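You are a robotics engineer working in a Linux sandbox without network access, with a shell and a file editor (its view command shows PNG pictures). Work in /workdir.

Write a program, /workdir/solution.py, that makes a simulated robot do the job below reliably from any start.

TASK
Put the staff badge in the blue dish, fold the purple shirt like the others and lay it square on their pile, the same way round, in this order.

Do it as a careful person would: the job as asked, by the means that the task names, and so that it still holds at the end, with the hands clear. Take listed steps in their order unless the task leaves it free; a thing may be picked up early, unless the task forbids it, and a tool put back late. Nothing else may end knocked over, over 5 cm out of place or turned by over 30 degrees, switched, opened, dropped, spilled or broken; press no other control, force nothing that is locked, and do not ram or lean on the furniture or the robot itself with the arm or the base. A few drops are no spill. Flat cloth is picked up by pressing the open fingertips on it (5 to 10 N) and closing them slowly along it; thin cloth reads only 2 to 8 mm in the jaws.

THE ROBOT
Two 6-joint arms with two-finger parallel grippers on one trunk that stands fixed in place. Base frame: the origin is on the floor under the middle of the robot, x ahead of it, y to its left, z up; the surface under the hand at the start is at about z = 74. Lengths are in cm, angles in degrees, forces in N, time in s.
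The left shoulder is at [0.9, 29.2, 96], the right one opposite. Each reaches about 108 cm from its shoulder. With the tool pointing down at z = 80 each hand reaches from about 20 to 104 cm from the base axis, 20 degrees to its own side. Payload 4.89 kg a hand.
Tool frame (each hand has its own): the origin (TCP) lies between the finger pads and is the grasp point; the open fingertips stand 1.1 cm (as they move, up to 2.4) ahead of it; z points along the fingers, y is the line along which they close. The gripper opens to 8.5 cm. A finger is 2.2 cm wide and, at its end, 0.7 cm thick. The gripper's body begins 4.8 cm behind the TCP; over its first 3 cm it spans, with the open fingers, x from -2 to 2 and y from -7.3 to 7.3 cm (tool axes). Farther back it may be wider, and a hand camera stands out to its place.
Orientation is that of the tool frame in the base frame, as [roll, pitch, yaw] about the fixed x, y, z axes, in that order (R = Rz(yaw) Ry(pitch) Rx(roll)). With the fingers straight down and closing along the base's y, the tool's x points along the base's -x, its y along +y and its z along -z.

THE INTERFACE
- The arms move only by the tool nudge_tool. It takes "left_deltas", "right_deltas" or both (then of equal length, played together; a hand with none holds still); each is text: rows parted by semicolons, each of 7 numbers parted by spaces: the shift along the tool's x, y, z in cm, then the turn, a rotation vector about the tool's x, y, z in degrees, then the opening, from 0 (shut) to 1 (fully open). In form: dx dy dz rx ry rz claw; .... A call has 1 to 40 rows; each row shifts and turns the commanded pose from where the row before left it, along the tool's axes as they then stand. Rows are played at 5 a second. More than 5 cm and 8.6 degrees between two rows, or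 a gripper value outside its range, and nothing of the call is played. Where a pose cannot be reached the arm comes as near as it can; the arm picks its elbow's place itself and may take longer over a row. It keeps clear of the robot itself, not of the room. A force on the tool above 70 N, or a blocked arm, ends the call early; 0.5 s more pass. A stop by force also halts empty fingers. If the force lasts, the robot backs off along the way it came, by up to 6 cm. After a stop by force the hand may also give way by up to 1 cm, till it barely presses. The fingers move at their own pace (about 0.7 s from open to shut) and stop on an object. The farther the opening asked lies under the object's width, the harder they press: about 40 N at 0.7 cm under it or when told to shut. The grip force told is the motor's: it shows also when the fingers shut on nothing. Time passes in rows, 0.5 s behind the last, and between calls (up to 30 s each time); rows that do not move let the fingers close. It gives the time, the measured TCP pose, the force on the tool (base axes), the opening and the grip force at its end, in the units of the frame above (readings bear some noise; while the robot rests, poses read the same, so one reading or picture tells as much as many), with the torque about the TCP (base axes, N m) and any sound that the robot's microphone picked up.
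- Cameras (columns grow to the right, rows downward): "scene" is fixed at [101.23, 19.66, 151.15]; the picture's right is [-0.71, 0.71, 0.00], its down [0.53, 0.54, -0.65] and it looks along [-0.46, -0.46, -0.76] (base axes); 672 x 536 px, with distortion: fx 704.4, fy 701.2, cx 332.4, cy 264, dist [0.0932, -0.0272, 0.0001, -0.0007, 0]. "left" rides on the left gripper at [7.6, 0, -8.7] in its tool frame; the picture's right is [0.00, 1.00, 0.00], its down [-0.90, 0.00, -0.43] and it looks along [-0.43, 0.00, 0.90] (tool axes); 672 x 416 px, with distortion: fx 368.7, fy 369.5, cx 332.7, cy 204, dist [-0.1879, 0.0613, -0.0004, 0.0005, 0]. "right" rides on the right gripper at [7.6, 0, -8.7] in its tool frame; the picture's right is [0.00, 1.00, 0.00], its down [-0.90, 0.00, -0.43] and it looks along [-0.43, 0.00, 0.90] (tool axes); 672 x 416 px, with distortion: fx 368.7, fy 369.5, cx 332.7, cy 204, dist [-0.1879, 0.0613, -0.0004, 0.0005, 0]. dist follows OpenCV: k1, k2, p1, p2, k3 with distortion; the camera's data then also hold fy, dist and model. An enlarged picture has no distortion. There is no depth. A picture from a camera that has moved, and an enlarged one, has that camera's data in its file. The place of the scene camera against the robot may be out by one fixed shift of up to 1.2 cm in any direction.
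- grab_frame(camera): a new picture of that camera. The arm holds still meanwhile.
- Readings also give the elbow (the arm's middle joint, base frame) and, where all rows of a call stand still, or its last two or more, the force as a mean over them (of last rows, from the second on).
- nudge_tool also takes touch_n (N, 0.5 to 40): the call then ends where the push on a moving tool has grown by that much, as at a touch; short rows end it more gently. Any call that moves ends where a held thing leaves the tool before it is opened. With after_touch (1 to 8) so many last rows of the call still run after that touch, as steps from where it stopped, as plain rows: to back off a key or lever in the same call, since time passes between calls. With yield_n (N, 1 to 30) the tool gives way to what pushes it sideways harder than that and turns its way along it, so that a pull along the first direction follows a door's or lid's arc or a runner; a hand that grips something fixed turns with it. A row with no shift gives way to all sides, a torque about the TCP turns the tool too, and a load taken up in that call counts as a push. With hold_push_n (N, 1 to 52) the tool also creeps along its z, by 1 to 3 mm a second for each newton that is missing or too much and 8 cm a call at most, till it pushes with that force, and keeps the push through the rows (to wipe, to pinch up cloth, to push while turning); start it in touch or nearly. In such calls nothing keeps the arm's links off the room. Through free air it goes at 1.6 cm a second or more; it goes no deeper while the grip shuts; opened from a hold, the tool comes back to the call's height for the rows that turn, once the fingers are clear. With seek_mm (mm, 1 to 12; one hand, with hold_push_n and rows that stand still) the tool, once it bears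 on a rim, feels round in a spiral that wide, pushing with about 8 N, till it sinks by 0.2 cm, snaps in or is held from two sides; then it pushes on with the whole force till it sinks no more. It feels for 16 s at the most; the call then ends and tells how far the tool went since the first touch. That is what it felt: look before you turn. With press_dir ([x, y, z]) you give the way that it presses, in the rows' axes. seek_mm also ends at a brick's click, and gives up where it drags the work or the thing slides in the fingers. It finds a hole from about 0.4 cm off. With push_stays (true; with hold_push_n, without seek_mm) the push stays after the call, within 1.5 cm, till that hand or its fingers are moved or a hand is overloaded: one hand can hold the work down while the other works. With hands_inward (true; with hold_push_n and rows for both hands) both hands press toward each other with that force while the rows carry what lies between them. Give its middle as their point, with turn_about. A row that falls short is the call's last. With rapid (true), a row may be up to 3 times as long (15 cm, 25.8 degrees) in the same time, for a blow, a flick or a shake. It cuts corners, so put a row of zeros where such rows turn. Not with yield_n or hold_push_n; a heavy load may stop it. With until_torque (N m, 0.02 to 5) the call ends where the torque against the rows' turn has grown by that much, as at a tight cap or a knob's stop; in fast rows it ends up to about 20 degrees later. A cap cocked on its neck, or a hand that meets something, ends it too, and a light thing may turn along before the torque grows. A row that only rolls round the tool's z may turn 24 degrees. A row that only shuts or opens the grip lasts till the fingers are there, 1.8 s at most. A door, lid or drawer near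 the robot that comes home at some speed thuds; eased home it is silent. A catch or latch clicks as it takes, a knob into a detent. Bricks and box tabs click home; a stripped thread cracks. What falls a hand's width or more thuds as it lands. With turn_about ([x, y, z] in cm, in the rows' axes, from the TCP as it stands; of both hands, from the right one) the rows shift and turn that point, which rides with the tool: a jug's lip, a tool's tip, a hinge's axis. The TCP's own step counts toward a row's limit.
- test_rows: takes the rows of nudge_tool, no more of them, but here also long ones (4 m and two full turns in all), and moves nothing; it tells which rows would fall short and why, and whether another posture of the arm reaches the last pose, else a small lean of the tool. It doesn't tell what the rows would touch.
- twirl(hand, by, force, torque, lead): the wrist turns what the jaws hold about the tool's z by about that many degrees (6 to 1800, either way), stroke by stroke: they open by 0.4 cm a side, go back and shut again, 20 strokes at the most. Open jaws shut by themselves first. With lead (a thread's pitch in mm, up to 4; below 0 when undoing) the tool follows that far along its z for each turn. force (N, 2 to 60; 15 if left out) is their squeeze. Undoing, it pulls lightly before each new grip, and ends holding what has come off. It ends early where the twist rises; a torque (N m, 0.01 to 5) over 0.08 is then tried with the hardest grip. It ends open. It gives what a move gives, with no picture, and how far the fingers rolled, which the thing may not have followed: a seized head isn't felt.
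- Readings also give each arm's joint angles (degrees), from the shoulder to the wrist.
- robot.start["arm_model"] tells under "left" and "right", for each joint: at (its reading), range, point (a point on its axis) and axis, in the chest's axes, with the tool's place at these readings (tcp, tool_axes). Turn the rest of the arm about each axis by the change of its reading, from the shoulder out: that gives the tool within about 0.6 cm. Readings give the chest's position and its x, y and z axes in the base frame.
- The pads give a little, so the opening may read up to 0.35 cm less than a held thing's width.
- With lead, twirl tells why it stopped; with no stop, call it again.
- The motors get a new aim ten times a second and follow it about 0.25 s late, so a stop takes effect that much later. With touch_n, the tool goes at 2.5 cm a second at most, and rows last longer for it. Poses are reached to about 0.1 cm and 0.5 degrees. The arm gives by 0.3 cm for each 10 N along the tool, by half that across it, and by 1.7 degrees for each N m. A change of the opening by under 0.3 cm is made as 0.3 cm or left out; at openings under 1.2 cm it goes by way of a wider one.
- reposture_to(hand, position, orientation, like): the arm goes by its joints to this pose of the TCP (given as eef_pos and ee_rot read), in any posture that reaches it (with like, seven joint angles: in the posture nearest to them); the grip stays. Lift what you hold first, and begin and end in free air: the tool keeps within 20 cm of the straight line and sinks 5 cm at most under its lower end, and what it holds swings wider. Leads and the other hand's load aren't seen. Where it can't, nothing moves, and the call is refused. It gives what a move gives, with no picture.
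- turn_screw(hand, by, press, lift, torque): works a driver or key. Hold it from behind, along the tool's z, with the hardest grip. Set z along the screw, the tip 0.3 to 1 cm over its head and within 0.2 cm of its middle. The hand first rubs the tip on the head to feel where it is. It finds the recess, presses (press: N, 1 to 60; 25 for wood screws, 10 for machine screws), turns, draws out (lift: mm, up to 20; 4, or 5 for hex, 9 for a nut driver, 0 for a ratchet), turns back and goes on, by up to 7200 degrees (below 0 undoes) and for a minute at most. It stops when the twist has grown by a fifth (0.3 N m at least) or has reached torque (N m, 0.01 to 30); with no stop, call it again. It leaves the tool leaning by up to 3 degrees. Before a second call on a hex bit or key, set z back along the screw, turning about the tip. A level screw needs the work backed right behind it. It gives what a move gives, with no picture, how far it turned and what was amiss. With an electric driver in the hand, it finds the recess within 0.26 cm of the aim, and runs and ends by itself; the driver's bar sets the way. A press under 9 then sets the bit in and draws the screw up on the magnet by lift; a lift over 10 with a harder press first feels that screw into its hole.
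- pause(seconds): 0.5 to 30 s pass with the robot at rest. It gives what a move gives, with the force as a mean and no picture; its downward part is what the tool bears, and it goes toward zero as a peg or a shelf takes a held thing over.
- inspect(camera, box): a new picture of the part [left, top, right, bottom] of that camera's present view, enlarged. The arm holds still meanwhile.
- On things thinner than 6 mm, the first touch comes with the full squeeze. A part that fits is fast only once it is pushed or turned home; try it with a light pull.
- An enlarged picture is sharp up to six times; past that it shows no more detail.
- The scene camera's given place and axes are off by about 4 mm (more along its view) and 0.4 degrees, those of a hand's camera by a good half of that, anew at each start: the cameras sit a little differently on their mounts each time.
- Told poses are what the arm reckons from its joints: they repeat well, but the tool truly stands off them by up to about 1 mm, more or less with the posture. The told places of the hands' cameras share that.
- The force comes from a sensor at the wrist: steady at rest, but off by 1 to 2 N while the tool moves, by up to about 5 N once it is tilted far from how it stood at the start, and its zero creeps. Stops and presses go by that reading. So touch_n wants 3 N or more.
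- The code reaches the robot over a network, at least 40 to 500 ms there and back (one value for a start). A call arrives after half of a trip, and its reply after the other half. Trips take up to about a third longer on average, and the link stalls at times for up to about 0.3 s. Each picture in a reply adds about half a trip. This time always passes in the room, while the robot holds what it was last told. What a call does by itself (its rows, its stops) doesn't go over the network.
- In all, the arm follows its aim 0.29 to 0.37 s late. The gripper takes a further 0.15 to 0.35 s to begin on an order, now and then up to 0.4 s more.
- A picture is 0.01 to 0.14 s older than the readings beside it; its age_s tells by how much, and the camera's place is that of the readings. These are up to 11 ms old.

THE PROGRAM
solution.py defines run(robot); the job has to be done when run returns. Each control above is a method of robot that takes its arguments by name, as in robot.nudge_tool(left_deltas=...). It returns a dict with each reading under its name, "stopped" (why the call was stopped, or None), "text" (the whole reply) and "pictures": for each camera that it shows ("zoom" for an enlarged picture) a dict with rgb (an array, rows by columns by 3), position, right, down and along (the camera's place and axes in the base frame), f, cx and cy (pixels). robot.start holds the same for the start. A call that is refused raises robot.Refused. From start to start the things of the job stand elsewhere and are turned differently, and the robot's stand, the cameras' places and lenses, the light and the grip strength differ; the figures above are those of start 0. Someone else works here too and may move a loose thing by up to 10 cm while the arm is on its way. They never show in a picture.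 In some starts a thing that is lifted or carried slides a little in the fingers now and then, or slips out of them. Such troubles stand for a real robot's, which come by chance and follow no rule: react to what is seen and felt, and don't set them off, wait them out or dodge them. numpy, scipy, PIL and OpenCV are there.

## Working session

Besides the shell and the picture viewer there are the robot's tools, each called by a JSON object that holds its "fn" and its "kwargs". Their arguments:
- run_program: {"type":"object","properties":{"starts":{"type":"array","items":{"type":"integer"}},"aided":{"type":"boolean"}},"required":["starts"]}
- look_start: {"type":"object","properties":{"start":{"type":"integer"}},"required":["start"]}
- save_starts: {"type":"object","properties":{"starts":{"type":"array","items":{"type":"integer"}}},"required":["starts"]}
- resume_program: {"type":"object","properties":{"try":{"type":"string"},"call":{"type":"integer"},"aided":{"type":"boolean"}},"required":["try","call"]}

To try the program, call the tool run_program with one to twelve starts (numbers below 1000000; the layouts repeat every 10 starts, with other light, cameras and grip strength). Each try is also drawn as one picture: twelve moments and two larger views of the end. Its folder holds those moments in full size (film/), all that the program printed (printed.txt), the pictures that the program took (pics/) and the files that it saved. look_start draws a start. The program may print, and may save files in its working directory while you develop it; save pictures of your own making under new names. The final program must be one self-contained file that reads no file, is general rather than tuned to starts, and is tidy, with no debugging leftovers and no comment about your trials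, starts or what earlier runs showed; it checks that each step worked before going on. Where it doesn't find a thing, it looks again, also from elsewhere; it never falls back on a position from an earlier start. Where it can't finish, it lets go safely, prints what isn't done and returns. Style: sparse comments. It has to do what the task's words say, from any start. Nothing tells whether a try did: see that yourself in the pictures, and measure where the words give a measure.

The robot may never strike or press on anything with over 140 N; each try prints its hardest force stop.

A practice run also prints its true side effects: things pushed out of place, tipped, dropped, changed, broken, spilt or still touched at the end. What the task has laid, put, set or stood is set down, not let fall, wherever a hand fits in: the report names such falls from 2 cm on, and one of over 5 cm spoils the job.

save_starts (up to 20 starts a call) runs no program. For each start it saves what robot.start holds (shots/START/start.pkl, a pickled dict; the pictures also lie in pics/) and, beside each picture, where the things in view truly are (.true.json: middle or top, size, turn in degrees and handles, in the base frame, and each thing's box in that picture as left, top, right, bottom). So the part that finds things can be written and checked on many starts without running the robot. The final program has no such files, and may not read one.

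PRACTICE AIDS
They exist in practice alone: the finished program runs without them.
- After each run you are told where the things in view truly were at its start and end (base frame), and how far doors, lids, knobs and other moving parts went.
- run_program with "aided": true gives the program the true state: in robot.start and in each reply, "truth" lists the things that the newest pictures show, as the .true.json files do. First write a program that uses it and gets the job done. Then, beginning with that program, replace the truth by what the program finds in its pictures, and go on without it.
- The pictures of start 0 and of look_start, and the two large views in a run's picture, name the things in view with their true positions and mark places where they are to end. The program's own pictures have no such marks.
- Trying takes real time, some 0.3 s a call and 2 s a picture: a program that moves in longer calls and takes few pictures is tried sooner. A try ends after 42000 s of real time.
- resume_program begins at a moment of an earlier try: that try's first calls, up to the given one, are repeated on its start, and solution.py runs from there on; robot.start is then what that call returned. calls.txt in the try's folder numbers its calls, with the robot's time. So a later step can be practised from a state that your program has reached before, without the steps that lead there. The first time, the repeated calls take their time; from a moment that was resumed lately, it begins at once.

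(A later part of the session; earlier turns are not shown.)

{"fn": "run_program", "kwargs": {"starts": [140,141,142,143,144,145,146,147,148,149,151,153], "aided": true}}

```text
start 140: the program ran to its end; ended at 255 s after 129 calls; force stops 0; side effects: none; picture: runs/027_start140/film.png
truly, at the start (base frame, cm): staff badge middle [69.8, -3.2, 74.8], turned -46.0 degrees; dish top [75.6, -47.1, 74.4], turned -110.0 degrees; purple work shirt middle [84.8, -19.8, 77.7], its own corners (two of the hem, then the upper outer ends) [[75.0, -23.8, 74.2], [84.3, -16.5, 74.3], [75.7, -8.5, 74.1], [80.0, -25.5, 74.1]], the middle of its top edge [95.5, -9.6, 74.2], 14% lying open
truly, at the end (base frame, cm): staff badge middle [75.7, -47.1, 75.2], turned -110.0 degrees; dish top [75.6, -47.1, 74.4], turned -110.0 degrees; purple work shirt middle [77.3, 29.0, 79.2], its own corners (two of the hem, then the upper outer ends) [[90.0, 34.5, 78.1], [91.5, 28.3, 78.5], [82.8, 37.9, 79.7], [83.6, 28.5, 78.0]], the middle of its top edge [96.1, 26.1, 78.1], 28% lying open; folded purple shirt middle [79.7, 28.9, 76.9], turned -89.0 degrees; blue dish middle [75.6, -47.1, 75.2], turned -110.0 degrees; folded purple shirt middle [81.5, 28.2, 74.9], turned -91.0 degrees
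4 -14.2 78.4) w0.48 F(-2.0 2.3 1.1) | r (62.4 -34.2 78.5) w0.68 F(0.2 0.0 0.7)
#82 t159 r5242 side laid 19.3 2.5 || l (50.4 -14.2 78.4) w0.48 F(-2.0 2.3 1.1) | r (62.4 -34.2 78.5) w0.68 F(0.2 0.0 0.7)
#86 t168 r5897 side hang || l (65.2 -5.8 130.1) w0.44 F(-2.5 1.8 0.7) | r (76.8 -26.0 129.8) w0.68 F(-0.1 0.0 0.5)
#91 t177 r6545 gap 8.8 5.5 -2.3 || l (52.3 -13.1 78.4) w0.44 F(-2.7 1.9 1.6) | r (64.1 -33.3 78.4) w0.68 F(0.1 0.0 0.7)
#91 t177 r6545 side laid 17.3 3.3 || l (52.3 -13.1 78.4) w0.44 F(-2.7 1.9 1.6) | r (64.1 -33.3 78.4) w0.68 F(0.1 0.0 0.7)
#95 t186 r7174 side hang || l (65.2 -5.8 127.5) w0.44 F(-2.2 2.1 0.6) | r (76.8 -26.0 127.2) w0.68 F(-0.3 0.0 0.4)
#100 t195 r7779 gap 3.1 5.5 0.2 || l (54.5 -12.0 78.4) w0.44 F(-2.5 2.3 0.8) | r (66.4 -31.9 78.4) w0.68 F(0.4 0.1 0.8)
#100 t195 r7779 side laid 14.6 -2.5 || l (54.5 -12.0 78.4) w0.44 F(-2.5 2.3 0.8) | r (66.4 -31.9 78.4) w0.68 F(0.4 0.1 0.8)
#103 t202 r8060 laid -15.6 (0.0 -0.4 -0.6 -0.7 -0.6 -0.6 -0.4) (35.3 36.7 37.1 36.3 35.8 31.9 19.8) || l (53.3 36.2 106.0) w8.52 F(0.2 0.5 -0.1) | r (76.9 -6.5 107.8) w8.52 F(-0.3 -0.5 -0.3)
#103 t202 r8061 cross (-16.0 -15.6 -15.4 -15.0 -14.6 -14.4) || l (53.3 36.2 106.0) w8.52 F(0.2 0.5 -0.1) | r (76.9 -6.5 107.8) w8.52 F(-0.3 -0.5 -0.3)
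#106 t212 r8335 pressed || l (77.0 1.4 74.4) w5.29 F(-1.3 -0.4 6.3) | r (89.0 -20.8 74.4) w5.24 F(-0.5 -0.5 5.5)
#109 t217 r8731 crease {right:4.2, left:4.2} || l (74.7 0.2 75.2) w0.68 F(0.6 0.1 2.0) | r (86.7 -22.1 75.2) w0.77 F(-0.2 0.2 0.3)
#109 t217 r8731 shoulder 35.7 || l (74.7 0.2 75.2) w0.68 F(0.6 0.1 2.0) | r (86.7 -22.1 75.2) w0.77 F(-0.2 0.2 0.3)
#110 t219 r8877 raised || l (72.9 -0.9 80.2) w0.65 F(0.1 0.2 0.2) | r (85.0 -23.1 80.2) w0.77 F(-0.2 0.4 0.1)
#113 t224 r9247 lifted || l (64.4 -6.4 111.1) w0.65 F(-0.7 0.2 -0.7) | r (72.8 -29.6 111.3) w0.77 F(-0.2 -0.6 -0.6)
#117 t232 r9770 swung || l (89.4 23.8 124.9) w0.65 F(-0.3 0.7 -0.2) | r (64.7 23.3 124.9) w0.71 F(1.0 -2.6 1.3)
#124 t246 r10437 draped || l (87.9 17.9 79.7) w0.65 F(-1.0 0.3 0.3) | r (63.2 17.4 79.5) w0.71 F(0.5 -2.4 3.1)
#129 t255 r10563 top ((78.0 28.2) 36.1 27.5 1.7 0.9) ((78.1 28.2) 36.1 26.8 2.6 0.9) ((78.6 28.4) 35.0 27.1 1.0 0.9) || l (71.2 28.4 115.5) w8.52 F(0.2 0.3 -0.3) | r (57.9 -24.9 103.9) w8.48 F(0.2 -0.4 0.1)
    true own ((90.0 34.5 78.1) (91.5 28.3 78.5) (82.8 37.9 79.7) (83.6 28.5 78.0)) neck (96.1 26.1 78.1) top 83.0
#129 t255 r10563 end || l (71.2 28.4 115.5) w8.52 F(0.2 0.3 -0.3) | r (57.9 -24.9 103.9) w8.48 F(0.2 -0.4 0.1)

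start 141: the program ran to its end; ended at 219 s after 111 calls; force stops 0; side effects: none; picture: runs/027_start141/film.png
truly, at the start (base frame, cm): staff badge middle [70.0, 4.0, 74.8], turned -5.0 degrees; dish top [75.1, -51.5, 74.4], turned -85.0 degrees; purple work shirt middle [84.8, -19.8, 77.7], its own corners (two of the hem, then the upper outer ends) [[75.0, -23.8, 74.2], [84.3, -16.5, 74.3], [75.7, -8.5, 74.1], [80.0, -25.5, 74.1]], the middle of its top edge [95.5, -9.6, 74.2], 14% lying open; folded purple shirt middle [79.7, 28.9, 76.9], turned -89.0 degrees; blue dish middle [75.1, -51.5, 75.2], turned -85.0 degrees; folded purple shirt middle [81.5, 28.2, 74.9], turned -91.0 degrees
truly, at the end (base frame, cm): staff badge middle [75.2, -51.8, 75.2], turned -85.0 degrees; dish top [75.1, -51.5, 74.4], turned -85.0 degrees; purple work shirt middle [77.7, 29.0, 79.2], its own corners (two of the hem, then the upper outer ends) [[90.7, 30.4, 78.1], [92.3, 25.2, 78.7], [85.3, 36.4, 79.2], [83.5, 26.3, 78.0]], the middle of its top edge [95.8, 28.8, 78.1], 27% lying open; folded purple shirt middle [79.7, 28.9, 76.9], turned -89.0 degrees; folded purple shirt middle [81.5, 28.2, 74.9], turned -91.0 degrees; blue dish middle [75.1, -51.5, 75.2], turned -85.0 degrees
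r3119 rim 23.0 25.8 || l (43.9 17.2 91.6) w8.51 F(-1.1 -1.3 -0.4) | r (64.7 -4.4 106.0) w8.51 F(-0.6 -0.1 -0.6)
#68 t138 r3290 hooked || l (59.5 4.1 74.5) w0.45 F(-0.8 -2.3 2.5) | r (83.4 6.2 77.1) w6.91 F(-0.6 0.0 -0.2)
#69 t140 r3413 pressed || l (59.5 4.1 74.5) w0.45 F(-0.7 -2.4 2.8) | r (83.5 6.1 74.3) w6.94 F(-2.4 -0.7 5.0)
#72 t145 r3771 corner || l (59.5 4.1 74.5) w0.45 F(-0.9 -2.1 1.6) | r (83.4 2.5 75.1) w0.67 F(-0.7 0.0 -0.5)
    true own ((55.3 6.6 73.4) (56.9 -36.3 72.8) (67.4 -36.2 74.1) (61.2 10.2 75.3)) neck (57.4 -13.5 66.0) top 78.3
#77 t153 r4417 side hang || l (65.3 -5.3 129.7) w0.45 F(-1.5 -1.0 0.0) | r (77.1 -25.6 129.5) w0.64 F(-0.9 -0.8 -1.0)
#82 t162 r5106 gap 4.8 5.7 -1.8 || l (52.7 -12.5 78.5) w0.45 F(-1.3 -0.7 0.9) | r (64.9 -32.8 78.5) w0.64 F(-0.8 0.3 -0.1)
#82 t162 r5106 side laid 16.8 -0.8 || l (52.7 -12.5 78.5) w0.45 F(-1.3 -0.7 0.9) | r (64.9 -32.8 78.5) w0.64 F(-0.8 0.3 -0.1)
#85 t168 r5387 laid -14.2 (0.4 -0.7 -1.3 -1.8 -2.0 -2.0 -1.9) (34.4 34.9 35.8 37.0 35.9 32.7 20.6) || l (53.4 36.6 106.3) w8.51 F(-0.3 0.2 0.0) | r (77.1 -6.1 108.0) w8.51 F(-0.6 -0.3 -0.5)
#85 t168 r5387 cross (-14.5 -14.1 -13.4 -13.1 -13.1 -12.9) || l (53.4 36.6 106.3) w8.51 F(-0.3 0.2 0.0) | r (77.1 -6.1 108.0) w8.51 F(-0.6 -0.3 -0.5)
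#88 t177 r5668 pressed || l (77.5 3.7 74.4) w5.44 F(-0.9 1.7 5.2) | r (88.1 -19.2 74.5) w5.25 F(-1.1 1.0 5.1)
#91 t182 r6154 crease {right:4.2, left:4.2} || l (75.2 2.5 75.2) w0.67 F(0.3 -0.6 0.7) | r (85.8 -20.6 75.2) w0.70 F(-0.5 1.2 0.4)
#91 t182 r6154 shoulder 34.5 || l (75.2 2.5 75.2) w0.67 F(0.3 -0.6 0.7) | r (85.8 -20.6 75.2) w0.70 F(-0.5 1.2 0.4)
#92 t183 r6265 raised || l (73.5 1.5 80.3) w0.67 F(0.0 0.3 -0.4) | r (84.1 -21.6 80.2) w0.70 F(-0.4 1.2 -0.6)
#95 t189 r6721 lifted || l (64.3 -4.4 111.3) w0.67 F(-0.1 0.2 -1.1) | r (72.6 -27.6 111.2) w0.70 F(-0.5 0.6 -0.9)
#99 t198 r7405 swung || l (90.2 24.2 124.7) w0.67 F(-1.1 -0.7 0.1) | r (65.6 23.8 124.7) w0.67 F(0.5 -1.6 -0.6)
#106 t212 r8533 draped || l (88.8 18.3 79.3) w0.67 F(0.0 0.9 -0.3) | r (64.1 17.8 79.3) w0.67 F(0.4 -0.6 1.1)
#111 t219 r8739 top ((78.1 28.8) 35.9 27.3 1.9 0.9) ((78.1 29.0) 36.1 26.4 1.5 0.9) ((78.9 28.9) 35.1 27.1 1.3 0.9) || l (71.6 28.9 115.5) w8.51 F(0.0 0.3 -0.4) | r (58.0 -24.3 104.1) w8.51 F(-0.5 -0.4 -0.5)
    true own ((90.7 30.4 78.1) (92.3 25.2 78.7) (85.3 36.4 79.2) (83.5 26.3 78.0)) neck (95.8 28.8 78.1) top 82.1
#111 t219 r8739 end || l (71.6 28.9 115.5) w8.51 F(0.0 0.3 -0.4) | r (58.0 -24.3 104.1) w8.51 F(-0.5 -0.4 -0.5)

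start 142: the program ran to its end; ended at 270 s after 121 calls; force stops 0; side effects: none; picture: runs/027_start142/film.png
truly, at the start (base frame, cm): staff badge middle [76.8, -7.5, 74.8], turned -28.0 degrees; dish top [82.4, -46.5, 74.4], turned -69.0 degrees; purple work shirt middle [89.8, -24.8, 77.7], its own corners (two of the hem, then the upper outer ends) [[80.0, -28.8, 74.2], [89.3, -21.5, 74.3], [80.7, -13.5, 74.1], [85.0, -30.5, 74.1]], the middle of its top edge [100.5, -14.6, 74.2], 14% lying open; folded purple shirt middle [84.7, 23.9, 76.9], turned -89.0 degrees; folded purple shirt middle [86.5, 23.2, 74.9], turned -91.0 degrees
truly, at the end (base frame, cm): staff badge middle [82.4, -46.8, 75.2], turned -69.0 degrees; dish top [82.4, -46.5, 74.4], turned -69.0 degrees; purple work shirt middle [82.7, 24.7, 79.1], its own corners (two of the hem, then the upper outer ends) [[95.1, 28.1, 78.1], [96.7, 22.6, 78.1], [90.3, 32.4, 79.2], [87.8, 21.6, 78.0]], the middle of its top edge [101.7, 23.8, 78.3], 28% lying open; folded purple shirt middle [84.7, 23.9, 76.9], turned -89.0 degrees; blue dish middle [82.4, -46.5, 75.2], turned -69.0 degrees; folded purple shirt middle [86.5, 23.2, 74.9], turned -91.0 degrees
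-1.0 5.6 0.8) | r (89.4 1.0 75.3) w0.48 F(-0.8 -0.6 -1.1)
    true own ((60.7 5.1 74.1) (62.4 -40.6 72.3) (72.7 -41.2 74.1) (64.5 3.9 74.9)) neck (62.2 -16.9 66.6) top 78.3
#77 t169 r5300 side hang || l (70.4 -10.1 126.8) w0.45 F(-6.9 3.8 -4.2) | r (82.7 -31.6 128.4) w0.45 F(-0.6 -0.2 -1.3)
#82 t181 r6214 gap 3.7 5.7 -1.6 || l (60.1 -15.9 78.4) w0.45 F(-6.0 3.7 -3.3) | r (71.1 -38.2 78.7) w0.45 F(0.6 0.8 0.0)
#82 t181 r6214 side laid 14.8 -2.0 || l (60.1 -15.9 78.4) w0.45 F(-6.0 3.7 -3.3) | r (71.1 -38.2 78.7) w0.45 F(0.6 0.8 0.0)
#86 t191 r6985 side hang || l (70.3 -10.1 128.4) w0.45 F(-6.9 3.4 -4.4) | r (82.7 -31.6 129.9) w0.45 F(-0.7 -0.1 -1.4)
#91 t202 r7798 gap 4.4 5.7 -1.4 || l (58.7 -16.8 78.3) w0.45 F(-7.0 3.5 -2.5) | r (69.7 -39.0 78.7) w0.45 F(-0.2 0.5 0.0)
#91 t202 r7798 side laid 16.4 -1.2 || l (58.7 -16.8 78.3) w0.45 F(-7.0 3.5 -2.5) | r (69.7 -39.0 78.7) w0.45 F(-0.2 0.5 0.0)
#94 t210 r8063 laid -14.6 (1.2 -0.1 -1.1 -1.7 -2.0 -1.9 -1.4) (34.5 35.6 37.1 37.5 36.9 32.9 20.7) || l (58.5 31.6 106.1) w8.52 F(-0.2 -0.1 -0.3) | r (80.9 -11.7 108.3) w8.49 F(-0.2 -0.1 -0.1)
#94 t210 r8063 cross (-14.8 -14.5 -14.0 -13.5 -13.2 -12.9) || l (58.5 31.6 106.1) w8.52 F(-0.2 -0.1 -0.3) | r (80.9 -11.7 108.3) w8.49 F(-0.2 -0.1 -0.1)
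#97 t221 r8383 pressed || l (82.6 -2.2 74.5) w6.21 F(-1.7 -0.2 4.7) | r (92.8 -25.5 74.6) w5.28 F(-0.9 -0.4 10.6)
#100 t227 r8871 crease {right:4.2, left:5.0} || l (79.9 -3.7 75.3) w0.63 F(-0.8 0.0 0.5) | r (90.5 -26.8 75.2) w0.72 F(0.7 0.5 2.1)
#100 t227 r8871 shoulder 35.0 || l (79.9 -3.7 75.3) w0.63 F(-0.8 0.0 0.5) | r (90.5 -26.8 75.2) w0.72 F(0.7 0.5 2.1)
#101 t228 r8987 raised || l (78.2 -4.8 80.3) w0.60 F(0.1 0.1 -0.6) | r (88.8 -27.8 80.1) w0.72 F(-0.3 0.3 -1.0)
#104 t234 r9409 lifted || l (68.9 -10.6 110.8) w0.60 F(-1.1 1.0 -0.3) | r (77.3 -33.8 111.2) w0.72 F(-0.4 0.4 -0.7)
#109 t244 r9953 swung || l (95.1 19.7 124.5) w0.60 F(-4.3 4.7 -2.6) | r (70.4 19.4 124.9) w0.69 F(1.4 0.2 -0.4)
#116 t260 r10642 draped || l (93.6 14.0 79.4) w0.51 F(2.4 2.2 2.0) | r (68.9 13.0 79.5) w0.69 F(1.2 0.9 1.7)
#121 t270 r10744 top ((84.2 24.6) 37.1 28.8 1.9 0.9) ((84.1 24.7) 37.5 27.9 0.6 0.9) ((84.0 24.1) 35.4 27.4 1.1 0.9) || l (76.6 24.1 115.5) w8.52 F(-0.6 -0.6 -0.3) | r (63.0 -27.5 104.0) w8.52 F(-0.3 0.2 -0.1)
    true own ((95.1 28.1 78.1) (96.7 22.6 78.1) (90.3 32.4 79.2) (87.8 21.6 78.0)) neck (101.7 23.8 78.3) top 82.0
#121 t270 r10744 end || l (76.6 24.1 115.5) w8.52 F(-0.6 -0.6 -0.3) | r (63.0 -27.5 104.0) w8.52 F(-0.3 0.2 -0.1)

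start 143: the program ran to its end; ended at 222 s after 113 calls; force stops 0; side effects: none; picture: runs/027_start143/film.png
truly, at the start (base frame, cm): staff badge middle [76.8, -11.8, 74.8], turned -6.0 degrees; dish top [90.5, -54.2, 74.4], turned -88.0 degrees; purple work shirt middle [89.8, -34.8, 77.7], its own corners (two of the hem, then the upper outer ends) [[80.0, -38.8, 74.2], [89.3, -31.5, 74.3], [80.7, -23.5, 74.1], [85.0, -40.5, 74.1]], the middle of its top edge [100.5, -24.6, 74.2], 14% lying open; folded purple shirt middle [84.7, 13.9, 76.9], turned -89.0 degrees; folded purple shirt middle [86.5, 13.2, 74.9], turned -91.0 degrees
truly, at the end (base frame, cm): staff badge middle [90.8, -54.2, 75.2], turned -87.0 degrees; dish top [90.5, -54.2, 74.4], turned -88.0 degrees; purple work shirt middle [84.3, 14.1, 79.1], its own corners (two of the hem, then the upper outer ends) [[98.4, 16.2, 78.1], [99.2, 10.6, 78.1], [90.4, 20.6, 78.9], [90.5, 12.2, 78.0]], the middle of its top edge [102.7, 14.0, 78.2], 28% lying open; folded purple shirt middle [84.7, 13.9, 76.9], turned -89.0 degrees; folded purple shirt middle [86.5, 13.2, 74.9], turned -91.0 degrees; blue dish middle [90.5, -54.2, 75.2], turned -88.0 degrees
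3293 rim 24.0 26.3 || l (49.0 3.6 91.5) w8.53 F(0.8 0.1 1.1) | r (69.9 -18.2 106.0) w8.47 F(-0.2 -0.5 -0.4)
#68 t138 r3518 hooked || l (64.4 -10.7 74.5) w0.35 F(2.9 0.1 3.7) | r (89.0 -6.4 77.2) w6.99 F(0.1 -0.7 -0.1)
#69 t140 r3624 pressed || l (64.4 -10.7 74.5) w0.35 F(2.6 0.4 3.8) | r (88.8 -6.5 74.3) w7.05 F(-2.5 -1.4 4.4)
#72 t144 r3977 corner || l (64.4 -10.7 74.5) w0.35 F(2.3 0.3 4.1) | r (88.8 -10.1 75.0) w0.72 F(0.3 -0.3 -0.5)
    true own ((60.9 -5.7 74.1) (63.3 -50.3 72.4) (74.8 -49.9 75.1) (69.6 -2.8 74.8)) neck (61.9 -27.7 66.8) top 78.6
#78 t153 r4595 side hang || l (70.3 -20.7 131.0) w0.35 F(3.3 0.0 1.5) | r (82.4 -41.6 132.9) w0.67 F(0.3 0.3 -1.5)
#83 t163 r5237 gap 6.4 5.7 -1.9 || l (56.5 -28.6 78.4) w0.35 F(3.3 0.1 3.1) | r (67.0 -50.4 78.8) w0.64 F(0.6 -0.6 -0.4)
#83 t163 r5237 side laid 19.1 0.7 || l (56.5 -28.6 78.4) w0.35 F(3.3 0.1 3.1) | r (67.0 -50.4 78.8) w0.64 F(0.6 -0.6 -0.4)
#86 t170 r5506 laid -15.9 (-0.1 -1.3 -1.7 -1.8 -1.8 -1.8 -1.7) (33.9 34.6 35.3 37.0 36.2 33.6 21.5) || l (58.8 21.1 105.9) w8.53 F(0.0 0.7 0.8) | r (82.3 -21.7 108.0) w8.53 F(-0.1 -0.8 -0.2)
#86 t170 r5506 cross (-16.4 -15.8 -15.1 -14.8 -14.7 -14.8) || l (58.8 21.1 105.9) w8.53 F(0.0 0.7 0.8) | r (82.3 -21.7 108.0) w8.53 F(-0.1 -0.8 -0.2)
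#89 t181 r5863 pressed || l (83.2 -13.5 74.8) w5.19 F(0.7 -0.5 5.4) | r (94.5 -36.2 74.6) w5.19 F(-0.3 -0.3 9.3)
#92 t185 r6278 crease {right:4.2, left:4.2} || l (81.0 -14.9 75.6) w0.64 F(1.3 -0.6 1.2) | r (92.2 -37.5 75.3) w0.64 F(0.2 -0.4 2.4)
#92 t185 r6278 shoulder 34.2 || l (81.0 -14.9 75.6) w0.64 F(1.3 -0.6 1.2) | r (92.2 -37.5 75.3) w0.64 F(0.2 -0.4 2.4)
#93 t187 r6440 raised || l (79.3 -15.8 80.7) w0.64 F(0.6 -0.1 1.0) | r (90.5 -38.4 80.0) w0.61 F(0.0 -0.5 -0.3)
#96 t192 r6873 lifted || l (70.4 -21.5 111.4) w0.61 F(1.1 -0.3 0.1) | r (78.8 -44.8 111.4) w0.61 F(-0.1 -0.3 -1.5)
#101 t201 r7467 swung || l (95.7 9.1 124.6) w0.61 F(0.8 -0.3 1.5) | r (70.9 8.5 124.7) w0.52 F(0.8 -0.3 -2.0)
#108 t215 r8459 draped || l (94.2 3.0 79.6) w0.61 F(-0.2 3.2 3.9) | r (69.4 2.4 79.3) w0.52 F(0.0 1.0 -0.4)
#113 t222 r8742 top ((85.2 14.0) 37.2 28.2 -0.5 0.9) ((85.3 13.8) 37.4 27.5 1.0 0.9) ((84.1 13.5) 35.0 27.3 1.1 0.9) || l (75.1 13.5 116.0) w8.53 F(0.1 -0.2 0.7) | r (63.1 -38.0 104.0) w8.53 F(0.1 -1.0 -0.6)
    true own ((98.4 16.2 78.1) (99.2 10.6 78.1) (90.4 20.6 78.9) (90.5 12.2 78.0)) neck (102.7 14.0 78.2) top 81.6
#113 t222 r8742 end || l (75.1 13.5 116.0) w8.53 F(0.1 -0.2 0.7) | r (63.1 -38.0 104.0) w8.53 F(0.1 -1.0 -0.6)

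start 144: the program ran to its end; ended at 239 s after 118 calls; force stops 0; side effects: none; picture: runs/027_start144/film.png
truly, at the start (base frame, cm): staff badge middle [66.2, -13.0, 74.8], turned -9.0 degrees; dish top [85.0, -55.2, 74.4], turned -58.0 degrees; purple work shirt middle [84.8, -29.8, 77.7], its own corners (two of the hem, then the upper outer ends) [[75.0, -33.8, 74.2], [84.3, -26.5, 74.3], [75.7, -18.5, 74.1], [80.0, -35.5, 74.1]], the middle of its top edge [95.5, -19.6, 74.2], 14% lying open; folded purple shirt middle [79.7, 18.9, 76.9], turned -89.0 degrees; folded purple shirt middle [81.5, 18.2, 74.9], turned -91.0 degrees
truly, at the end (base frame, cm): staff badge middle [85.2, -55.3, 75.2], turned -58.0 degrees; dish top [85.0, -55.2, 74.4], turned -58.0 degrees; purple work shirt middle [78.9, 19.1, 79.2], its own corners (two of the hem, then the upper outer ends) [[92.6, 21.0, 78.1], [93.1, 15.7, 78.1], [84.6, 26.4, 78.8], [85.9, 20.3, 78.0]], the middle of its top edge [96.8, 18.0, 78.1], 27% lying open; folded purple shirt middle [79.7, 18.9, 76.9], turned -89.0 degrees; folded purple shirt middle [81.5, 18.2, 74.9], turned -91.0 degrees
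47 corner || l (59.4 -6.4 74.6) w0.44 F(-0.4 1.4 6.0) | r (83.4 -6.6 75.1) w0.56 F(-0.7 0.8 1.2)
    true own ((55.9 -0.6 74.0) (57.6 -44.4 72.5) (72.3 -42.0 74.1) (61.6 1.0 75.3)) neck (55.6 -23.0 67.3) top 78.7
#75 t155 r4769 side hang || l (65.4 -15.3 125.6) w0.44 F(0.1 2.7 0.8) | r (77.1 -35.9 126.7) w0.56 F(-0.2 0.7 0.1)
#80 t164 r5534 gap 2.2 5.6 0.5 || l (56.3 -20.5 78.4) w0.44 F(0.3 2.4 2.2) | r (67.3 -41.6 78.7) w0.56 F(-0.3 0.7 0.2)
#80 t164 r5534 side laid 13.3 -3.4 || l (56.3 -20.5 78.4) w0.44 F(0.3 2.4 2.2) | r (67.3 -41.6 78.7) w0.56 F(-0.3 0.7 0.2)
#84 t172 r6207 side hang || l (65.3 -15.3 128.4) w0.44 F(0.5 2.5 1.4) | r (77.1 -35.8 129.5) w0.56 F(0.4 1.0 -1.5)
#89 t182 r7028 gap 5.2 5.6 -0.0 || l (53.9 -21.9 78.5) w0.44 F(0.8 2.7 2.2) | r (64.8 -42.9 78.7) w0.52 F(-0.3 0.8 -0.4)
#89 t182 r7028 side laid 16.0 -0.3 || l (53.9 -21.9 78.5) w0.44 F(0.8 2.7 2.2) | r (64.8 -42.9 78.7) w0.52 F(-0.3 0.8 -0.4)
#92 t188 r7335 laid -15.4 (1.0 -0.3 -0.8 -0.9 -0.5 -0.5 -0.3) (33.7 34.8 36.3 35.8 35.2 31.7 19.6) || l (53.2 26.4 106.4) w8.52 F(0.9 -0.7 0.8) | r (77.1 -16.2 107.9) w8.52 F(-0.1 0.2 0.4)
#92 t188 r7335 cross (-15.5 -15.3 -14.4 -13.8 -13.5 -13.4) || l (53.2 26.4 106.4) w8.52 F(0.9 -0.7 0.8) | r (77.1 -16.2 107.9) w8.52 F(-0.1 0.2 0.4)
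#95 t198 r7617 pressed || l (76.9 -8.2 74.5) w5.28 F(0.8 1.3 5.0) | r (88.3 -30.7 74.6) w5.28 F(-0.5 0.7 8.3)
#98 t203 r8049 crease {right:4.2, left:4.2} || l (74.6 -9.5 75.3) w0.68 F(2.1 0.0 1.4) | r (86.0 -32.0 75.2) w0.68 F(-0.2 0.6 1.6)
#98 t203 r8049 shoulder 34.3 || l (74.6 -9.5 75.3) w0.68 F(2.1 0.0 1.4) | r (86.0 -32.0 75.2) w0.68 F(-0.2 0.6 1.6)
#99 t204 r8171 raised || l (72.9 -10.5 80.3) w0.68 F(1.1 0.9 0.4) | r (84.3 -33.1 80.2) w0.68 F(-1.0 -0.5 -0.2)
#102 t209 r8513 lifted || l (64.0 -16.2 111.2) w0.68 F(0.2 0.2 -0.8) | r (72.4 -39.4 111.2) w0.68 F(-0.8 1.3 -0.3)
#106 t218 r9180 swung || l (90.8 14.3 125.0) w0.68 F(0.3 0.4 0.4) | r (66.1 13.7 125.1) w0.64 F(2.7 1.9 -1.8)
#113 t231 r10096 draped || l (89.2 8.4 79.7) w0.68 F(-0.5 0.1 0.7) | r (64.6 7.8 79.7) w0.64 F(3.5 2.4 0.0)
#118 t239 r10267 top ((79.8 19.2) 36.0 27.7 0.0 0.9) ((79.9 18.9) 36.1 27.2 1.5 0.9) ((79.3 18.8) 35.2 27.2 1.4 0.9) || l (71.9 18.8 115.5) w8.52 F(0.2 0.4 0.2) | r (58.1 -33.3 104.2) w8.52 F(-0.3 0.6 0.5)
    true own ((92.6 21.0 78.1) (93.1 15.7 78.1) (84.6 26.4 78.8) (85.9 20.3 78.0)) neck (96.8 18.0 78.1) top 82.0
#118 t239 r10267 end || l (71.9 18.8 115.5) w8.52 F(0.2 0.4 0.2) | r (58.1 -33.3 104.2) w8.52 F(-0.3 0.6 0.5)

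start 145: the program ran to its end; ended at 240 s after 110 calls; force stops 0; side effects: none; picture: runs/027_start145/film.png
truly, at the start (base frame, cm): staff badge middle [69.8, -4.0, 74.8], turned -6.0 degrees; dish top [84.7, -45.4, 74.4], turned -66.0 degrees; purple work shirt middle [84.8, -19.8, 77.7], its own corners (two of the hem, then the upper outer ends) [[75.0, -23.8, 74.2], [84.3, -16.5, 74.3], [75.7, -8.5, 74.1], [80.0, -25.5, 74.1]], the middle of its top edge [95.5, -9.6, 74.2], 14% lying open; folded purple shirt middle [79.7, 28.9, 76.9], turned -89.0 degrees; folded purple shirt middle [81.5, 28.2, 74.9], turned -91.0 degrees
truly, at the end (base frame, cm): staff badge middle [85.0, -45.6, 75.2], turned -66.0 degrees; dish top [84.7, -45.4, 74.4], turned -66.0 degrees; purple work shirt middle [75.2, 31.4, 79.6], its own corners (two of the hem, then the upper outer ends) [[74.3, 26.5, 78.1], [74.3, 39.8, 78.4], [86.7, 35.8, 78.5], [84.5, 28.0, 78.0]], the middle of its top edge [98.2, 29.8, 78.7], 30% lying open; folded purple shirt middle [79.7, 28.9, 76.9], turned -89.0 degrees; folded purple shirt middle [81.5, 28.2, 74.9], turned -91.0 degrees
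9 18.1 91.6) w8.52 F(0.0 -1.0 -1.7) | r (65.2 -3.6 106.1) w8.52 F(-0.2 0.1 0.5)
#67 t149 r3758 hooked || l (59.4 4.8 74.4) w0.43 F(0.6 -1.7 0.1) | r (83.6 6.4 77.2) w6.91 F(0.3 0.3 0.7)
#68 t152 r3939 pressed || l (59.4 4.8 74.4) w0.43 F(0.9 -1.5 0.1) | r (83.7 6.4 74.2) w6.96 F(-0.8 -0.4 4.9)
#71 t158 r4453 corner || l (59.4 4.8 74.4) w0.43 F(1.0 -1.5 0.4) | r (83.6 2.9 75.0) w0.67 F(0.2 0.6 0.0)
    true own ((55.6 8.1 73.1) (57.6 -34.7 71.6) (69.6 -37.1 74.9) (65.7 11.0 74.5)) neck (58.4 -12.7 65.2) top 78.8
#76 t167 r5104 side hang || l (65.3 -5.5 129.6) w0.43 F(-0.3 -0.5 -1.4) | r (77.3 -26.1 128.9) w0.65 F(0.5 1.2 -1.0)
#81 t177 r5872 gap 6.0 5.7 -2.0 || l (52.7 -12.7 78.7) w0.43 F(0.5 -0.7 -0.3) | r (65.3 -33.1 78.6) w0.65 F(0.2 0.9 -0.1)
#81 t177 r5872 side laid 16.4 0.3 || l (52.7 -12.7 78.7) w0.43 F(0.5 -0.7 -0.3) | r (65.3 -33.1 78.6) w0.65 F(0.2 0.9 -0.1)
#84 t184 r6200 laid -16.4 (0.6 -1.2 -2.5 -3.3 -3.7 -3.7 -3.0) (33.7 35.2 35.7 35.9 35.4 35.2 24.5) || l (53.4 36.4 106.1) w8.52 F(-0.1 -0.5 -0.4) | r (77.2 -6.5 108.0) w8.52 F(-0.1 0.4 0.5)
#84 t184 r6200 cross (-16.4 -16.4 -15.6 -14.9 -14.5 -14.0) || l (53.4 36.4 106.1) w8.52 F(-0.1 -0.5 -0.4) | r (77.2 -6.5 108.0) w8.52 F(-0.1 0.4 0.5)
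#87 t194 r6568 pressed || l (79.4 2.0 74.5) w7.03 F(-0.1 -0.2 4.8) | r (89.1 -21.6 74.4) w5.23 F(-0.7 0.1 3.5)
#90 t200 r7032 crease {right:4.2, left:6.0} || l (76.3 0.2 75.4) w0.53 F(0.9 -0.7 0.0) | r (86.8 -22.9 75.3) w0.53 F(0.0 1.1 0.0)
#90 t200 r7032 shoulder 34.5 || l (76.3 0.2 75.4) w0.53 F(0.9 -0.7 0.0) | r (86.8 -22.9 75.3) w0.53 F(0.0 1.1 0.0)
#91 t201 r7126 raised || l (74.7 -0.9 80.3) w0.53 F(0.5 -0.2 -1.0) | r (85.1 -24.0 80.2) w0.53 F(0.0 0.8 0.0)
#94 t206 r7438 lifted || l (65.2 -6.8 110.2) w0.53 F(0.0 -0.3 -1.6) | r (73.7 -30.0 111.3) w0.53 F(-0.1 0.4 -0.6)
#98 t217 r8029 swung || l (90.5 24.7 123.7) w0.53 F(-0.6 -0.8 -0.8) | r (65.8 23.9 124.7) w0.48 F(0.4 -1.2 -2.3)
#105 t231 r9051 draped || l (89.1 19.5 79.2) w0.53 F(-0.4 -0.3 -0.1) | r (64.4 17.5 79.2) w0.43 F(-0.3 -0.1 -1.9)
#110 t240 r9316 top ((78.4 29.3) 41.0 29.4 3.2 0.9) ((78.4 29.6) 41.2 28.1 2.8 0.9) ((79.1 28.8) 35.4 27.4 1.9 0.9) || l (71.8 28.8 115.6) w8.52 F(0.1 -0.4 -0.7) | r (58.0 -23.5 104.2) w8.52 F(-0.5 0.5 0.1)
CHECK it does not lie square on the pile
    true own ((74.3 26.5 78.1) (74.3 39.8 78.4) (86.7 35.8 78.5) (84.5 28.0 78.0)) neck (98.2 29.8 78.7) top 84.1
#110 t240 r9316 end || l (71.8 28.8 115.6) w8.52 F(0.1 -0.4 -0.7) | r (58.0 -23.5 104.2) w8.52 F(-0.5 0.5 0.1)

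start 146: the program ran to its end; ended at 253 s after 119 calls; force stops 0; side effects: none; picture: runs/027_start146/film.png
truly, at the start (base frame, cm): staff badge middle [75.8, -9.6, 74.8], turned -33.0 degrees; dish top [77.6, -58.3, 74.4], turned -86.0 degrees; purple work shirt middle [84.8, -29.8, 77.7], its own corners (two of the hem, then the upper outer ends) [[75.0, -33.8, 74.2], [84.3, -26.5, 74.3], [75.7, -18.5, 74.1], [80.0, -35.5, 74.1]], the middle of its top edge [95.5, -19.6, 74.2], 14% lying open; folded purple shirt middle [79.7, 18.9, 76.9], turned -89.0 degrees; folded purple shirt middle [81.5, 18.2, 74.9], turned -91.0 degrees
truly, at the end (base frame, cm): staff badge middle [77.9, -58.3, 75.2], turned -86.0 degrees; dish top [77.6, -58.3, 74.4], turned -86.0 degrees; purple work shirt middle [77.8, 19.3, 79.2], its own corners (two of the hem, then the upper outer ends) [[90.9, 20.8, 78.1], [93.1, 16.5, 78.1], [84.1, 25.1, 80.0], [81.7, 17.4, 78.0]], the middle of its top edge [95.7, 20.2, 78.1], 28% lying open; folded purple shirt middle [79.7, 18.9, 76.9], turned -89.0 degrees; folded purple shirt middle [81.5, 18.2, 74.9], turned -91.0 degrees; blue dish middle [77.6, -58.3, 75.2], turned -86.0 degrees
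6.7 74.4) w0.37 F(0.2 -0.2 -0.2) | r (82.9 -10.0 75.1) w0.70 F(-0.3 0.5 0.6)
    true own ((56.7 -1.2 74.0) (57.9 -45.5 69.7) (68.7 -47.8 74.4) (66.0 -1.4 75.7)) neck (56.0 -22.7 66.4) top 79.9
#75 t162 r4815 side hang || l (65.3 -15.5 128.9) w0.37 F(1.2 0.3 -4.4) | r (76.9 -35.6 126.9) w0.67 F(-1.0 -0.1 0.2)
#80 t171 r5517 gap 4.0 5.7 -0.1 || l (53.4 -22.2 78.7) w0.37 F(1.9 1.2 -3.5) | r (66.7 -41.3 78.4) w0.67 F(0.0 -0.5 0.3)
#80 t171 r5517 side laid 15.1 -1.7 || l (53.4 -22.2 78.7) w0.37 F(1.9 1.2 -3.5) | r (66.7 -41.3 78.4) w0.67 F(0.0 -0.5 0.3)
#84 t180 r6211 side hang || l (65.3 -15.4 130.2) w0.37 F(1.1 0.5 -4.2) | r (76.9 -35.6 128.3) w0.67 F(-0.7 0.1 -0.2)
#89 t191 r7023 gap 6.0 5.7 -1.2 || l (52.3 -22.9 78.7) w0.37 F(1.6 0.5 -3.7) | r (65.6 -42.0 78.3) w0.67 F(0.3 0.1 0.4)
#89 t191 r7023 side laid 16.5 0.3 || l (52.3 -22.9 78.7) w0.37 F(1.6 0.5 -3.7) | r (65.6 -42.0 78.3) w0.67 F(0.3 0.1 0.4)
#92 t197 r7339 laid -16.8 (1.0 -0.5 -1.3 -1.5 -1.6 -1.3 -1.2) (33.4 33.9 34.7 36.1 35.7 34.2 22.0) || l (53.3 26.5 106.0) w8.51 F(-0.7 0.2 -0.3) | r (77.1 -16.2 108.0) w8.51 F(-0.2 -0.7 0.4)
#92 t197 r7339 cross (-16.8 -16.8 -16.2 -15.5 -15.3 -15.1) || l (53.3 26.5 106.0) w8.51 F(-0.7 0.2 -0.3) | r (77.1 -16.2 108.0) w8.51 F(-0.2 -0.7 0.4)
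#95 t208 r7626 pressed || l (78.2 -8.8 74.4) w5.25 F(-0.4 1.1 5.2) | r (88.8 -31.7 74.5) w5.33 F(-1.2 0.8 9.4)
#98 t214 r8205 crease {right:4.2, left:4.3} || l (75.9 -10.2 75.2) w0.63 F(0.8 0.0 0.8) | r (86.5 -33.0 75.2) w0.93 F(0.0 0.9 2.4)
#98 t214 r8205 shoulder 33.6 || l (75.9 -10.2 75.2) w0.63 F(0.8 0.0 0.8) | r (86.5 -33.0 75.2) w0.93 F(0.0 0.9 2.4)
#99 t216 r8360 raised || l (74.2 -11.1 80.2) w0.63 F(-0.1 -0.1 -0.7) | r (84.9 -34.0 80.1) w0.93 F(-0.5 0.7 -0.3)
#102 t221 r8711 lifted || l (64.9 -17.1 111.1) w0.63 F(-0.2 0.8 -1.3) | r (73.3 -40.1 111.2) w0.89 F(-0.1 -0.2 0.0)
#107 t232 r9505 swung || l (90.7 14.3 124.7) w0.59 F(-0.7 1.3 -2.3) | r (66.1 13.6 124.8) w0.81 F(1.1 -2.6 -1.8)
#114 t245 r10299 draped || l (89.2 8.4 79.4) w0.59 F(-1.1 1.2 0.3) | r (64.6 7.7 79.4) w0.81 F(0.7 -2.3 -1.3)
#119 t252 r10420 top ((78.7 19.2) 35.2 28.3 0.9 0.9) ((78.7 19.1) 35.1 27.8 1.4 0.9) ((78.9 18.7) 35.0 27.2 1.4 0.9) || l (71.5 18.7 115.7) w8.51 F(-0.5 0.2 0.1) | r (58.1 -34.5 104.0) w8.51 F(-0.5 0.5 0.3)
    true own ((90.9 20.8 78.1) (93.1 16.5 78.1) (84.1 25.1 80.0) (81.7 17.4 78.0)) neck (95.7 20.2 78.1) top 81.9
#119 t252 r10420 end || l (71.5 18.7 115.7) w8.51 F(-0.5 0.2 0.1) | r (58.1 -34.5 104.0) w8.51 F(-0.5 0.5 0.3)

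start 147: the program ran to its end; ended at 240 s after 113 calls; force stops 0; side effects: none; picture: runs/027_start147/film.png
truly, at the start (base frame, cm): staff badge middle [72.7, -4.9, 74.8], turned -2.0 degrees; dish top [90.7, -51.1, 74.4], turned -86.0 degrees; purple work shirt middle [89.8, -24.8, 77.7], its own corners (two of the hem, then the upper outer ends) [[80.0, -28.8, 74.2], [89.3, -21.5, 74.3], [80.7, -13.5, 74.1], [85.0, -30.5, 74.1]], the middle of its top edge [100.5, -14.6, 74.2], 14% lying open
truly, at the end (base frame, cm): staff badge middle [90.5, -50.9, 75.2], turned -85.0 degrees; dish top [90.7, -51.1, 74.4], turned -86.0 degrees; purple work shirt middle [83.2, 24.4, 79.2], its own corners (two of the hem, then the upper outer ends) [[97.0, 26.7, 78.1], [97.5, 20.7, 78.1], [88.4, 31.7, 79.1], [90.3, 21.7, 78.0]], the middle of its top edge [101.4, 23.0, 78.1], 27% lying open; folded purple shirt middle [84.7, 23.9, 76.9], turned -89.0 degrees; folded purple shirt middle [86.5, 23.2, 74.9], turned -91.0 degrees
3247 rim 23.0 25.8 || l (48.9 12.0 91.5) w8.51 F(1.0 -0.5 1.1) | r (69.6 -9.7 106.1) w8.51 F(-0.4 0.0 -0.9)
#68 t147 r3449 hooked || l (64.4 -0.2 74.5) w0.40 F(0.7 -0.4 2.1) | r (88.4 0.8 77.2) w7.20 F(-0.8 0.3 -0.6)
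#69 t149 r3556 pressed || l (64.4 -0.2 74.5) w0.40 F(-0.1 -0.5 2.1) | r (88.4 0.9 74.4) w7.20 F(0.5 0.6 2.2)
#72 t154 r4027 corner || l (64.4 -0.2 74.5) w0.40 F(0.3 -0.7 1.9) | r (88.4 -2.7 75.2) w0.68 F(-0.8 0.7 -0.5)
    true own ((61.3 3.0 73.8) (62.4 -42.7 71.8) (72.2 -41.4 74.1) (71.6 7.4 75.2)) neck (61.9 -19.2 65.8) top 78.8
#78 t164 r4820 side hang || l (70.3 -10.4 130.6) w0.40 F(-2.7 -0.3 1.0) | r (82.1 -31.0 129.4) w0.65 F(-1.1 2.0 -1.6)
#83 t176 r5713 gap 5.6 5.7 -1.9 || l (56.9 -18.2 78.6) w0.40 F(-2.3 -0.6 1.2) | r (69.9 -38.1 78.4) w0.65 F(-0.5 0.6 -0.1)
#83 t176 r5713 side laid 17.2 -0.0 || l (56.9 -18.2 78.6) w0.40 F(-2.3 -0.6 1.2) | r (69.9 -38.1 78.4) w0.65 F(-0.5 0.6 -0.1)
#86 t183 r6032 laid -15.0 (-1.0 -1.7 -2.0 -2.0 -1.8 -1.6 -1.1) (33.7 34.5 35.8 36.2 35.4 34.7 22.6) || l (58.4 31.3 106.1) w8.51 F(0.0 -0.5 0.1) | r (80.5 -11.5 108.2) w8.51 F(-1.2 0.6 0.3)
#86 t183 r6032 cross (-15.4 -14.9 -14.2 -14.1 -13.8 -13.8) || l (58.4 31.3 106.1) w8.51 F(0.0 -0.5 0.1) | r (80.5 -11.5 108.2) w8.51 F(-1.2 0.6 0.3)
#89 t194 r6359 pressed || l (82.7 -2.4 74.4) w5.24 F(-0.5 1.3 5.2) | r (94.7 -24.6 74.6) w5.36 F(-0.4 -1.3 10.3)
#92 t200 r6953 crease {right:4.2, left:4.2} || l (80.5 -3.7 75.3) w0.65 F(0.7 -0.2 1.9) | r (92.5 -25.9 75.2) w0.68 F(-0.2 2.2 1.6)
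#92 t200 r6953 shoulder 34.1 || l (80.5 -3.7 75.3) w0.65 F(0.7 -0.2 1.9) | r (92.5 -25.9 75.2) w0.68 F(-0.2 2.2 1.6)
#93 t202 r7117 raised || l (78.8 -4.6 80.2) w0.65 F(-0.4 -0.3 -0.4) | r (90.7 -26.8 80.0) w0.68 F(-0.3 0.2 0.0)
#96 t207 r7501 lifted || l (70.2 -10.2 111.2) w0.65 F(-0.4 0.3 -0.3) | r (78.6 -33.4 111.2) w0.68 F(-0.2 1.0 -0.3)
#101 t217 r8169 swung || l (95.4 19.2 125.2) w0.65 F(-1.3 -0.3 1.4) | r (70.8 18.5 125.3) w0.65 F(0.9 0.9 -1.3)
#108 t232 r9257 draped || l (94.0 13.2 79.9) w0.59 F(0.9 0.6 0.7) | r (69.4 12.6 79.8) w0.65 F(0.6 1.2 -0.9)
#113 t240 r9489 top ((84.2 24.0) 36.0 27.8 0.0 0.9) ((84.3 23.9) 35.9 27.4 1.2 0.9) ((83.9 23.6) 35.0 27.2 1.6 0.9) || l (76.5 23.6 115.6) w8.51 F(-0.5 0.6 0.4) | r (63.1 -29.7 103.9) w8.51 F(-0.5 0.9 -0.1)
    true own ((97.0 26.7 78.1) (97.5 20.7 78.1) (88.4 31.7 79.1) (90.3 21.7 78.0)) neck (101.4 23.0 78.1) top 81.7
#113 t240 r9489 end || l (76.5 23.6 115.6) w8.51 F(-0.5 0.6 0.4) | r (63.1 -29.7 103.9) w8.51 F(-0.5 0.9 -0.1)

start 148: the program ran to its end; ended at 260 s after 120 calls; force stops 0; side effects: none; picture: runs/027_start148/film.png
truly, at the start (base frame, cm): staff badge middle [68.3, -11.7, 74.8], turned -20.0 degrees; dish top [80.0, -58.9, 74.4], turned -119.0 degrees; purple work shirt middle [84.8, -29.8, 77.7], its own corners (two of the hem, then the upper outer ends) [[75.0, -33.8, 74.2], [84.3, -26.5, 74.3], [75.7, -18.5, 74.1], [80.0, -35.5, 74.1]], the middle of its top edge [95.5, -19.6, 74.2], 14% lying open; folded purple shirt middle [79.7, 18.9, 76.9], turned -89.0 degrees; folded purple shirt middle [81.5, 18.2, 74.9], turned -91.0 degrees
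truly, at the end (base frame, cm): staff badge middle [79.9, -59.3, 75.2], turned -119.0 degrees; dish top [80.0, -58.9, 74.4], turned -119.0 degrees; purple work shirt middle [77.9, 19.0, 79.1], its own corners (two of the hem, then the upper outer ends) [[90.9, 20.5, 78.1], [91.5, 15.3, 78.4], [84.9, 25.9, 79.4], [82.9, 16.1, 78.0]], the middle of its top edge [96.7, 19.1, 78.1], 27% lying open; folded purple shirt middle [79.7, 18.9, 76.9], turned -89.0 degrees; folded purple shirt middle [81.5, 18.2, 74.9], turned -91.0 degrees; blue dish middle [80.0, -58.9, 75.2], turned -119.0 degrees
-6.9 74.6) w0.44 F(0.7 3.0 4.5) | r (83.7 -8.4 75.1) w0.65 F(-0.5 0.2 0.0)
    true own ((56.0 -1.8 74.4) (57.7 -47.0 73.4) (68.5 -43.1 74.1) (63.5 1.1 75.4)) neck (56.6 -23.2 66.7) top 78.6
#76 t168 r4782 side hang || l (65.4 -15.4 128.9) w0.44 F(-0.8 -1.0 2.0) | r (77.3 -36.2 128.6) w0.60 F(-0.1 0.5 -0.6)
#81 t177 r5459 gap 4.2 5.7 -0.7 || l (53.3 -22.3 78.6) w0.44 F(0.3 -0.9 2.8) | r (65.5 -43.1 78.5) w0.60 F(0.0 0.6 -0.2)
#81 t177 r5459 side laid 16.0 -1.5 || l (53.3 -22.3 78.6) w0.44 F(0.3 -0.9 2.8) | r (65.5 -43.1 78.5) w0.60 F(0.0 0.6 -0.2)
#85 t188 r6231 side hang || l (65.3 -15.4 130.2) w0.44 F(-0.6 -1.2 2.6) | r (77.3 -36.1 129.9) w0.60 F(-0.4 0.4 -0.5)
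#90 t199 r7080 gap 5.6 5.7 -1.2 || l (52.2 -22.9 78.7) w0.44 F(0.3 -0.6 3.3) | r (64.5 -43.5 78.6) w0.60 F(0.1 0.8 0.0)
#90 t199 r7080 side laid 17.2 -0.1 || l (52.2 -22.9 78.7) w0.44 F(0.3 -0.6 3.3) | r (64.5 -43.5 78.6) w0.60 F(0.1 0.8 0.0)
#93 t206 r7384 laid -14.4 (1.6 0.4 -0.0 -0.4 -0.6 -0.7 -0.6) (34.6 35.3 36.1 37.8 37.1 29.3 17.8) || l (53.4 26.4 106.2) w8.53 F(0.0 -0.4 -0.2) | r (77.4 -16.5 107.9) w8.53 F(0.0 -0.6 0.0)
#93 t206 r7384 cross (-14.8 -14.4 -14.0 -13.6 -13.5 -13.4) || l (53.4 26.4 106.2) w8.53 F(0.0 -0.4 -0.2) | r (77.4 -16.5 107.9) w8.53 F(0.0 -0.6 0.0)
#96 t218 r7706 pressed || l (76.6 -7.5 74.4) w5.25 F(-0.6 -0.1 3.5) | r (87.3 -30.5 74.4) w5.25 F(-0.9 -0.5 5.3)
#99 t223 r8145 crease {right:4.2, left:4.2} || l (74.3 -8.9 75.4) w0.65 F(-0.2 -1.8 0.9) | r (85.0 -31.8 75.2) w0.75 F(0.1 0.5 0.3)
#99 t223 r8145 shoulder 34.9 || l (74.3 -8.9 75.4) w0.65 F(-0.2 -1.8 0.9) | r (85.0 -31.8 75.2) w0.75 F(0.1 0.5 0.3)
#100 t224 r8239 raised || l (72.6 -9.9 80.3) w0.65 F(-0.2 -1.3 -0.8) | r (83.2 -32.8 80.2) w0.75 F(-0.6 0.1 -1.0)
#103 t229 r8555 lifted || l (63.3 -15.7 111.3) w0.65 F(0.0 -0.7 -1.2) | r (71.8 -38.9 111.4) w0.75 F(0.2 0.1 -0.6)
#108 t238 r9237 swung || l (90.3 14.4 125.3) w0.65 F(-0.9 0.3 0.6) | r (65.6 14.0 125.4) w0.75 F(1.7 0.3 -1.4)
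#115 t251 r10106 draped || l (88.8 8.1 79.9) w0.65 F(-0.2 1.9 -0.9) | r (64.2 7.7 79.9) w0.73 F(0.5 0.7 -0.5)
#120 t260 r10268 top ((79.7 19.0) 36.5 28.0 0.0 0.9) ((79.7 18.9) 36.6 27.5 0.6 0.9) ((79.2 18.8) 35.4 27.4 0.9 0.9) || l (72.0 18.7 115.6) w8.53 F(0.5 -0.6 -0.4) | r (58.1 -34.7 104.0) w8.48 F(0.1 0.5 -0.3)
    true own ((90.9 20.5 78.1) (91.5 15.3 78.4) (84.9 25.9 79.4) (82.9 16.1 78.0)) neck (96.7 19.1 78.1) top 82.7
#120 t260 r10268 end || l (72.0 18.7 115.6) w8.53 F(0.5 -0.6 -0.4) | r (58.1 -34.7 104.0) w8.48 F(0.1 0.5 -0.3)

start 149: the program ran to its end; ended at 222 s after 111 calls; force stops 0; side effects: none; picture: runs/027_start149/film.png
truly, at the start (base frame, cm): staff badge middle [71.5, -3.0, 74.8], turned 7.0 degrees; dish top [85.1, -52.9, 74.4], turned -81.0 degrees; purple work shirt middle [84.8, -29.8, 77.7], its own corners (two of the hem, then the upper outer ends) [[75.0, -33.8, 74.2], [84.3, -26.5, 74.3], [75.7, -18.5, 74.1], [80.0, -35.5, 74.1]], the middle of its top edge [95.5, -19.6, 74.2], 14% lying open; folded purple shirt middle [79.7, 18.9, 76.9], turned -89.0 degrees; folded purple shirt middle [81.5, 18.2, 74.9], turned -91.0 degrees
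truly, at the end (base frame, cm): staff badge middle [85.2, -53.1, 75.2], turned -81.0 degrees; dish top [85.1, -52.9, 74.4], turned -81.0 degrees; purple work shirt middle [77.4, 19.3, 79.1], its own corners (two of the hem, then the upper outer ends) [[88.7, 21.3, 78.1], [92.6, 17.9, 78.1], [84.7, 28.4, 79.3], [81.4, 16.1, 78.0]], the middle of its top edge [96.0, 17.2, 78.1], 27% lying open; folded purple shirt middle [79.7, 18.9, 76.9], turned -89.0 degrees; folded purple shirt middle [81.5, 18.2, 74.9], turned -91.0 degrees
7 91.6) w8.53 F(0.3 0.9 0.6) | r (64.6 -13.0 106.1) w8.53 F(-0.5 0.0 -0.3)
#67 t139 r3347 hooked || l (59.5 -5.3 74.5) w0.43 F(1.1 0.4 2.1) | r (83.4 -2.7 77.1) w6.99 F(-0.3 0.1 0.1)
#68 t141 r3479 pressed || l (59.5 -5.3 74.5) w0.43 F(1.3 0.5 2.5) | r (83.4 -2.7 74.2) w6.99 F(-1.1 -0.6 3.7)
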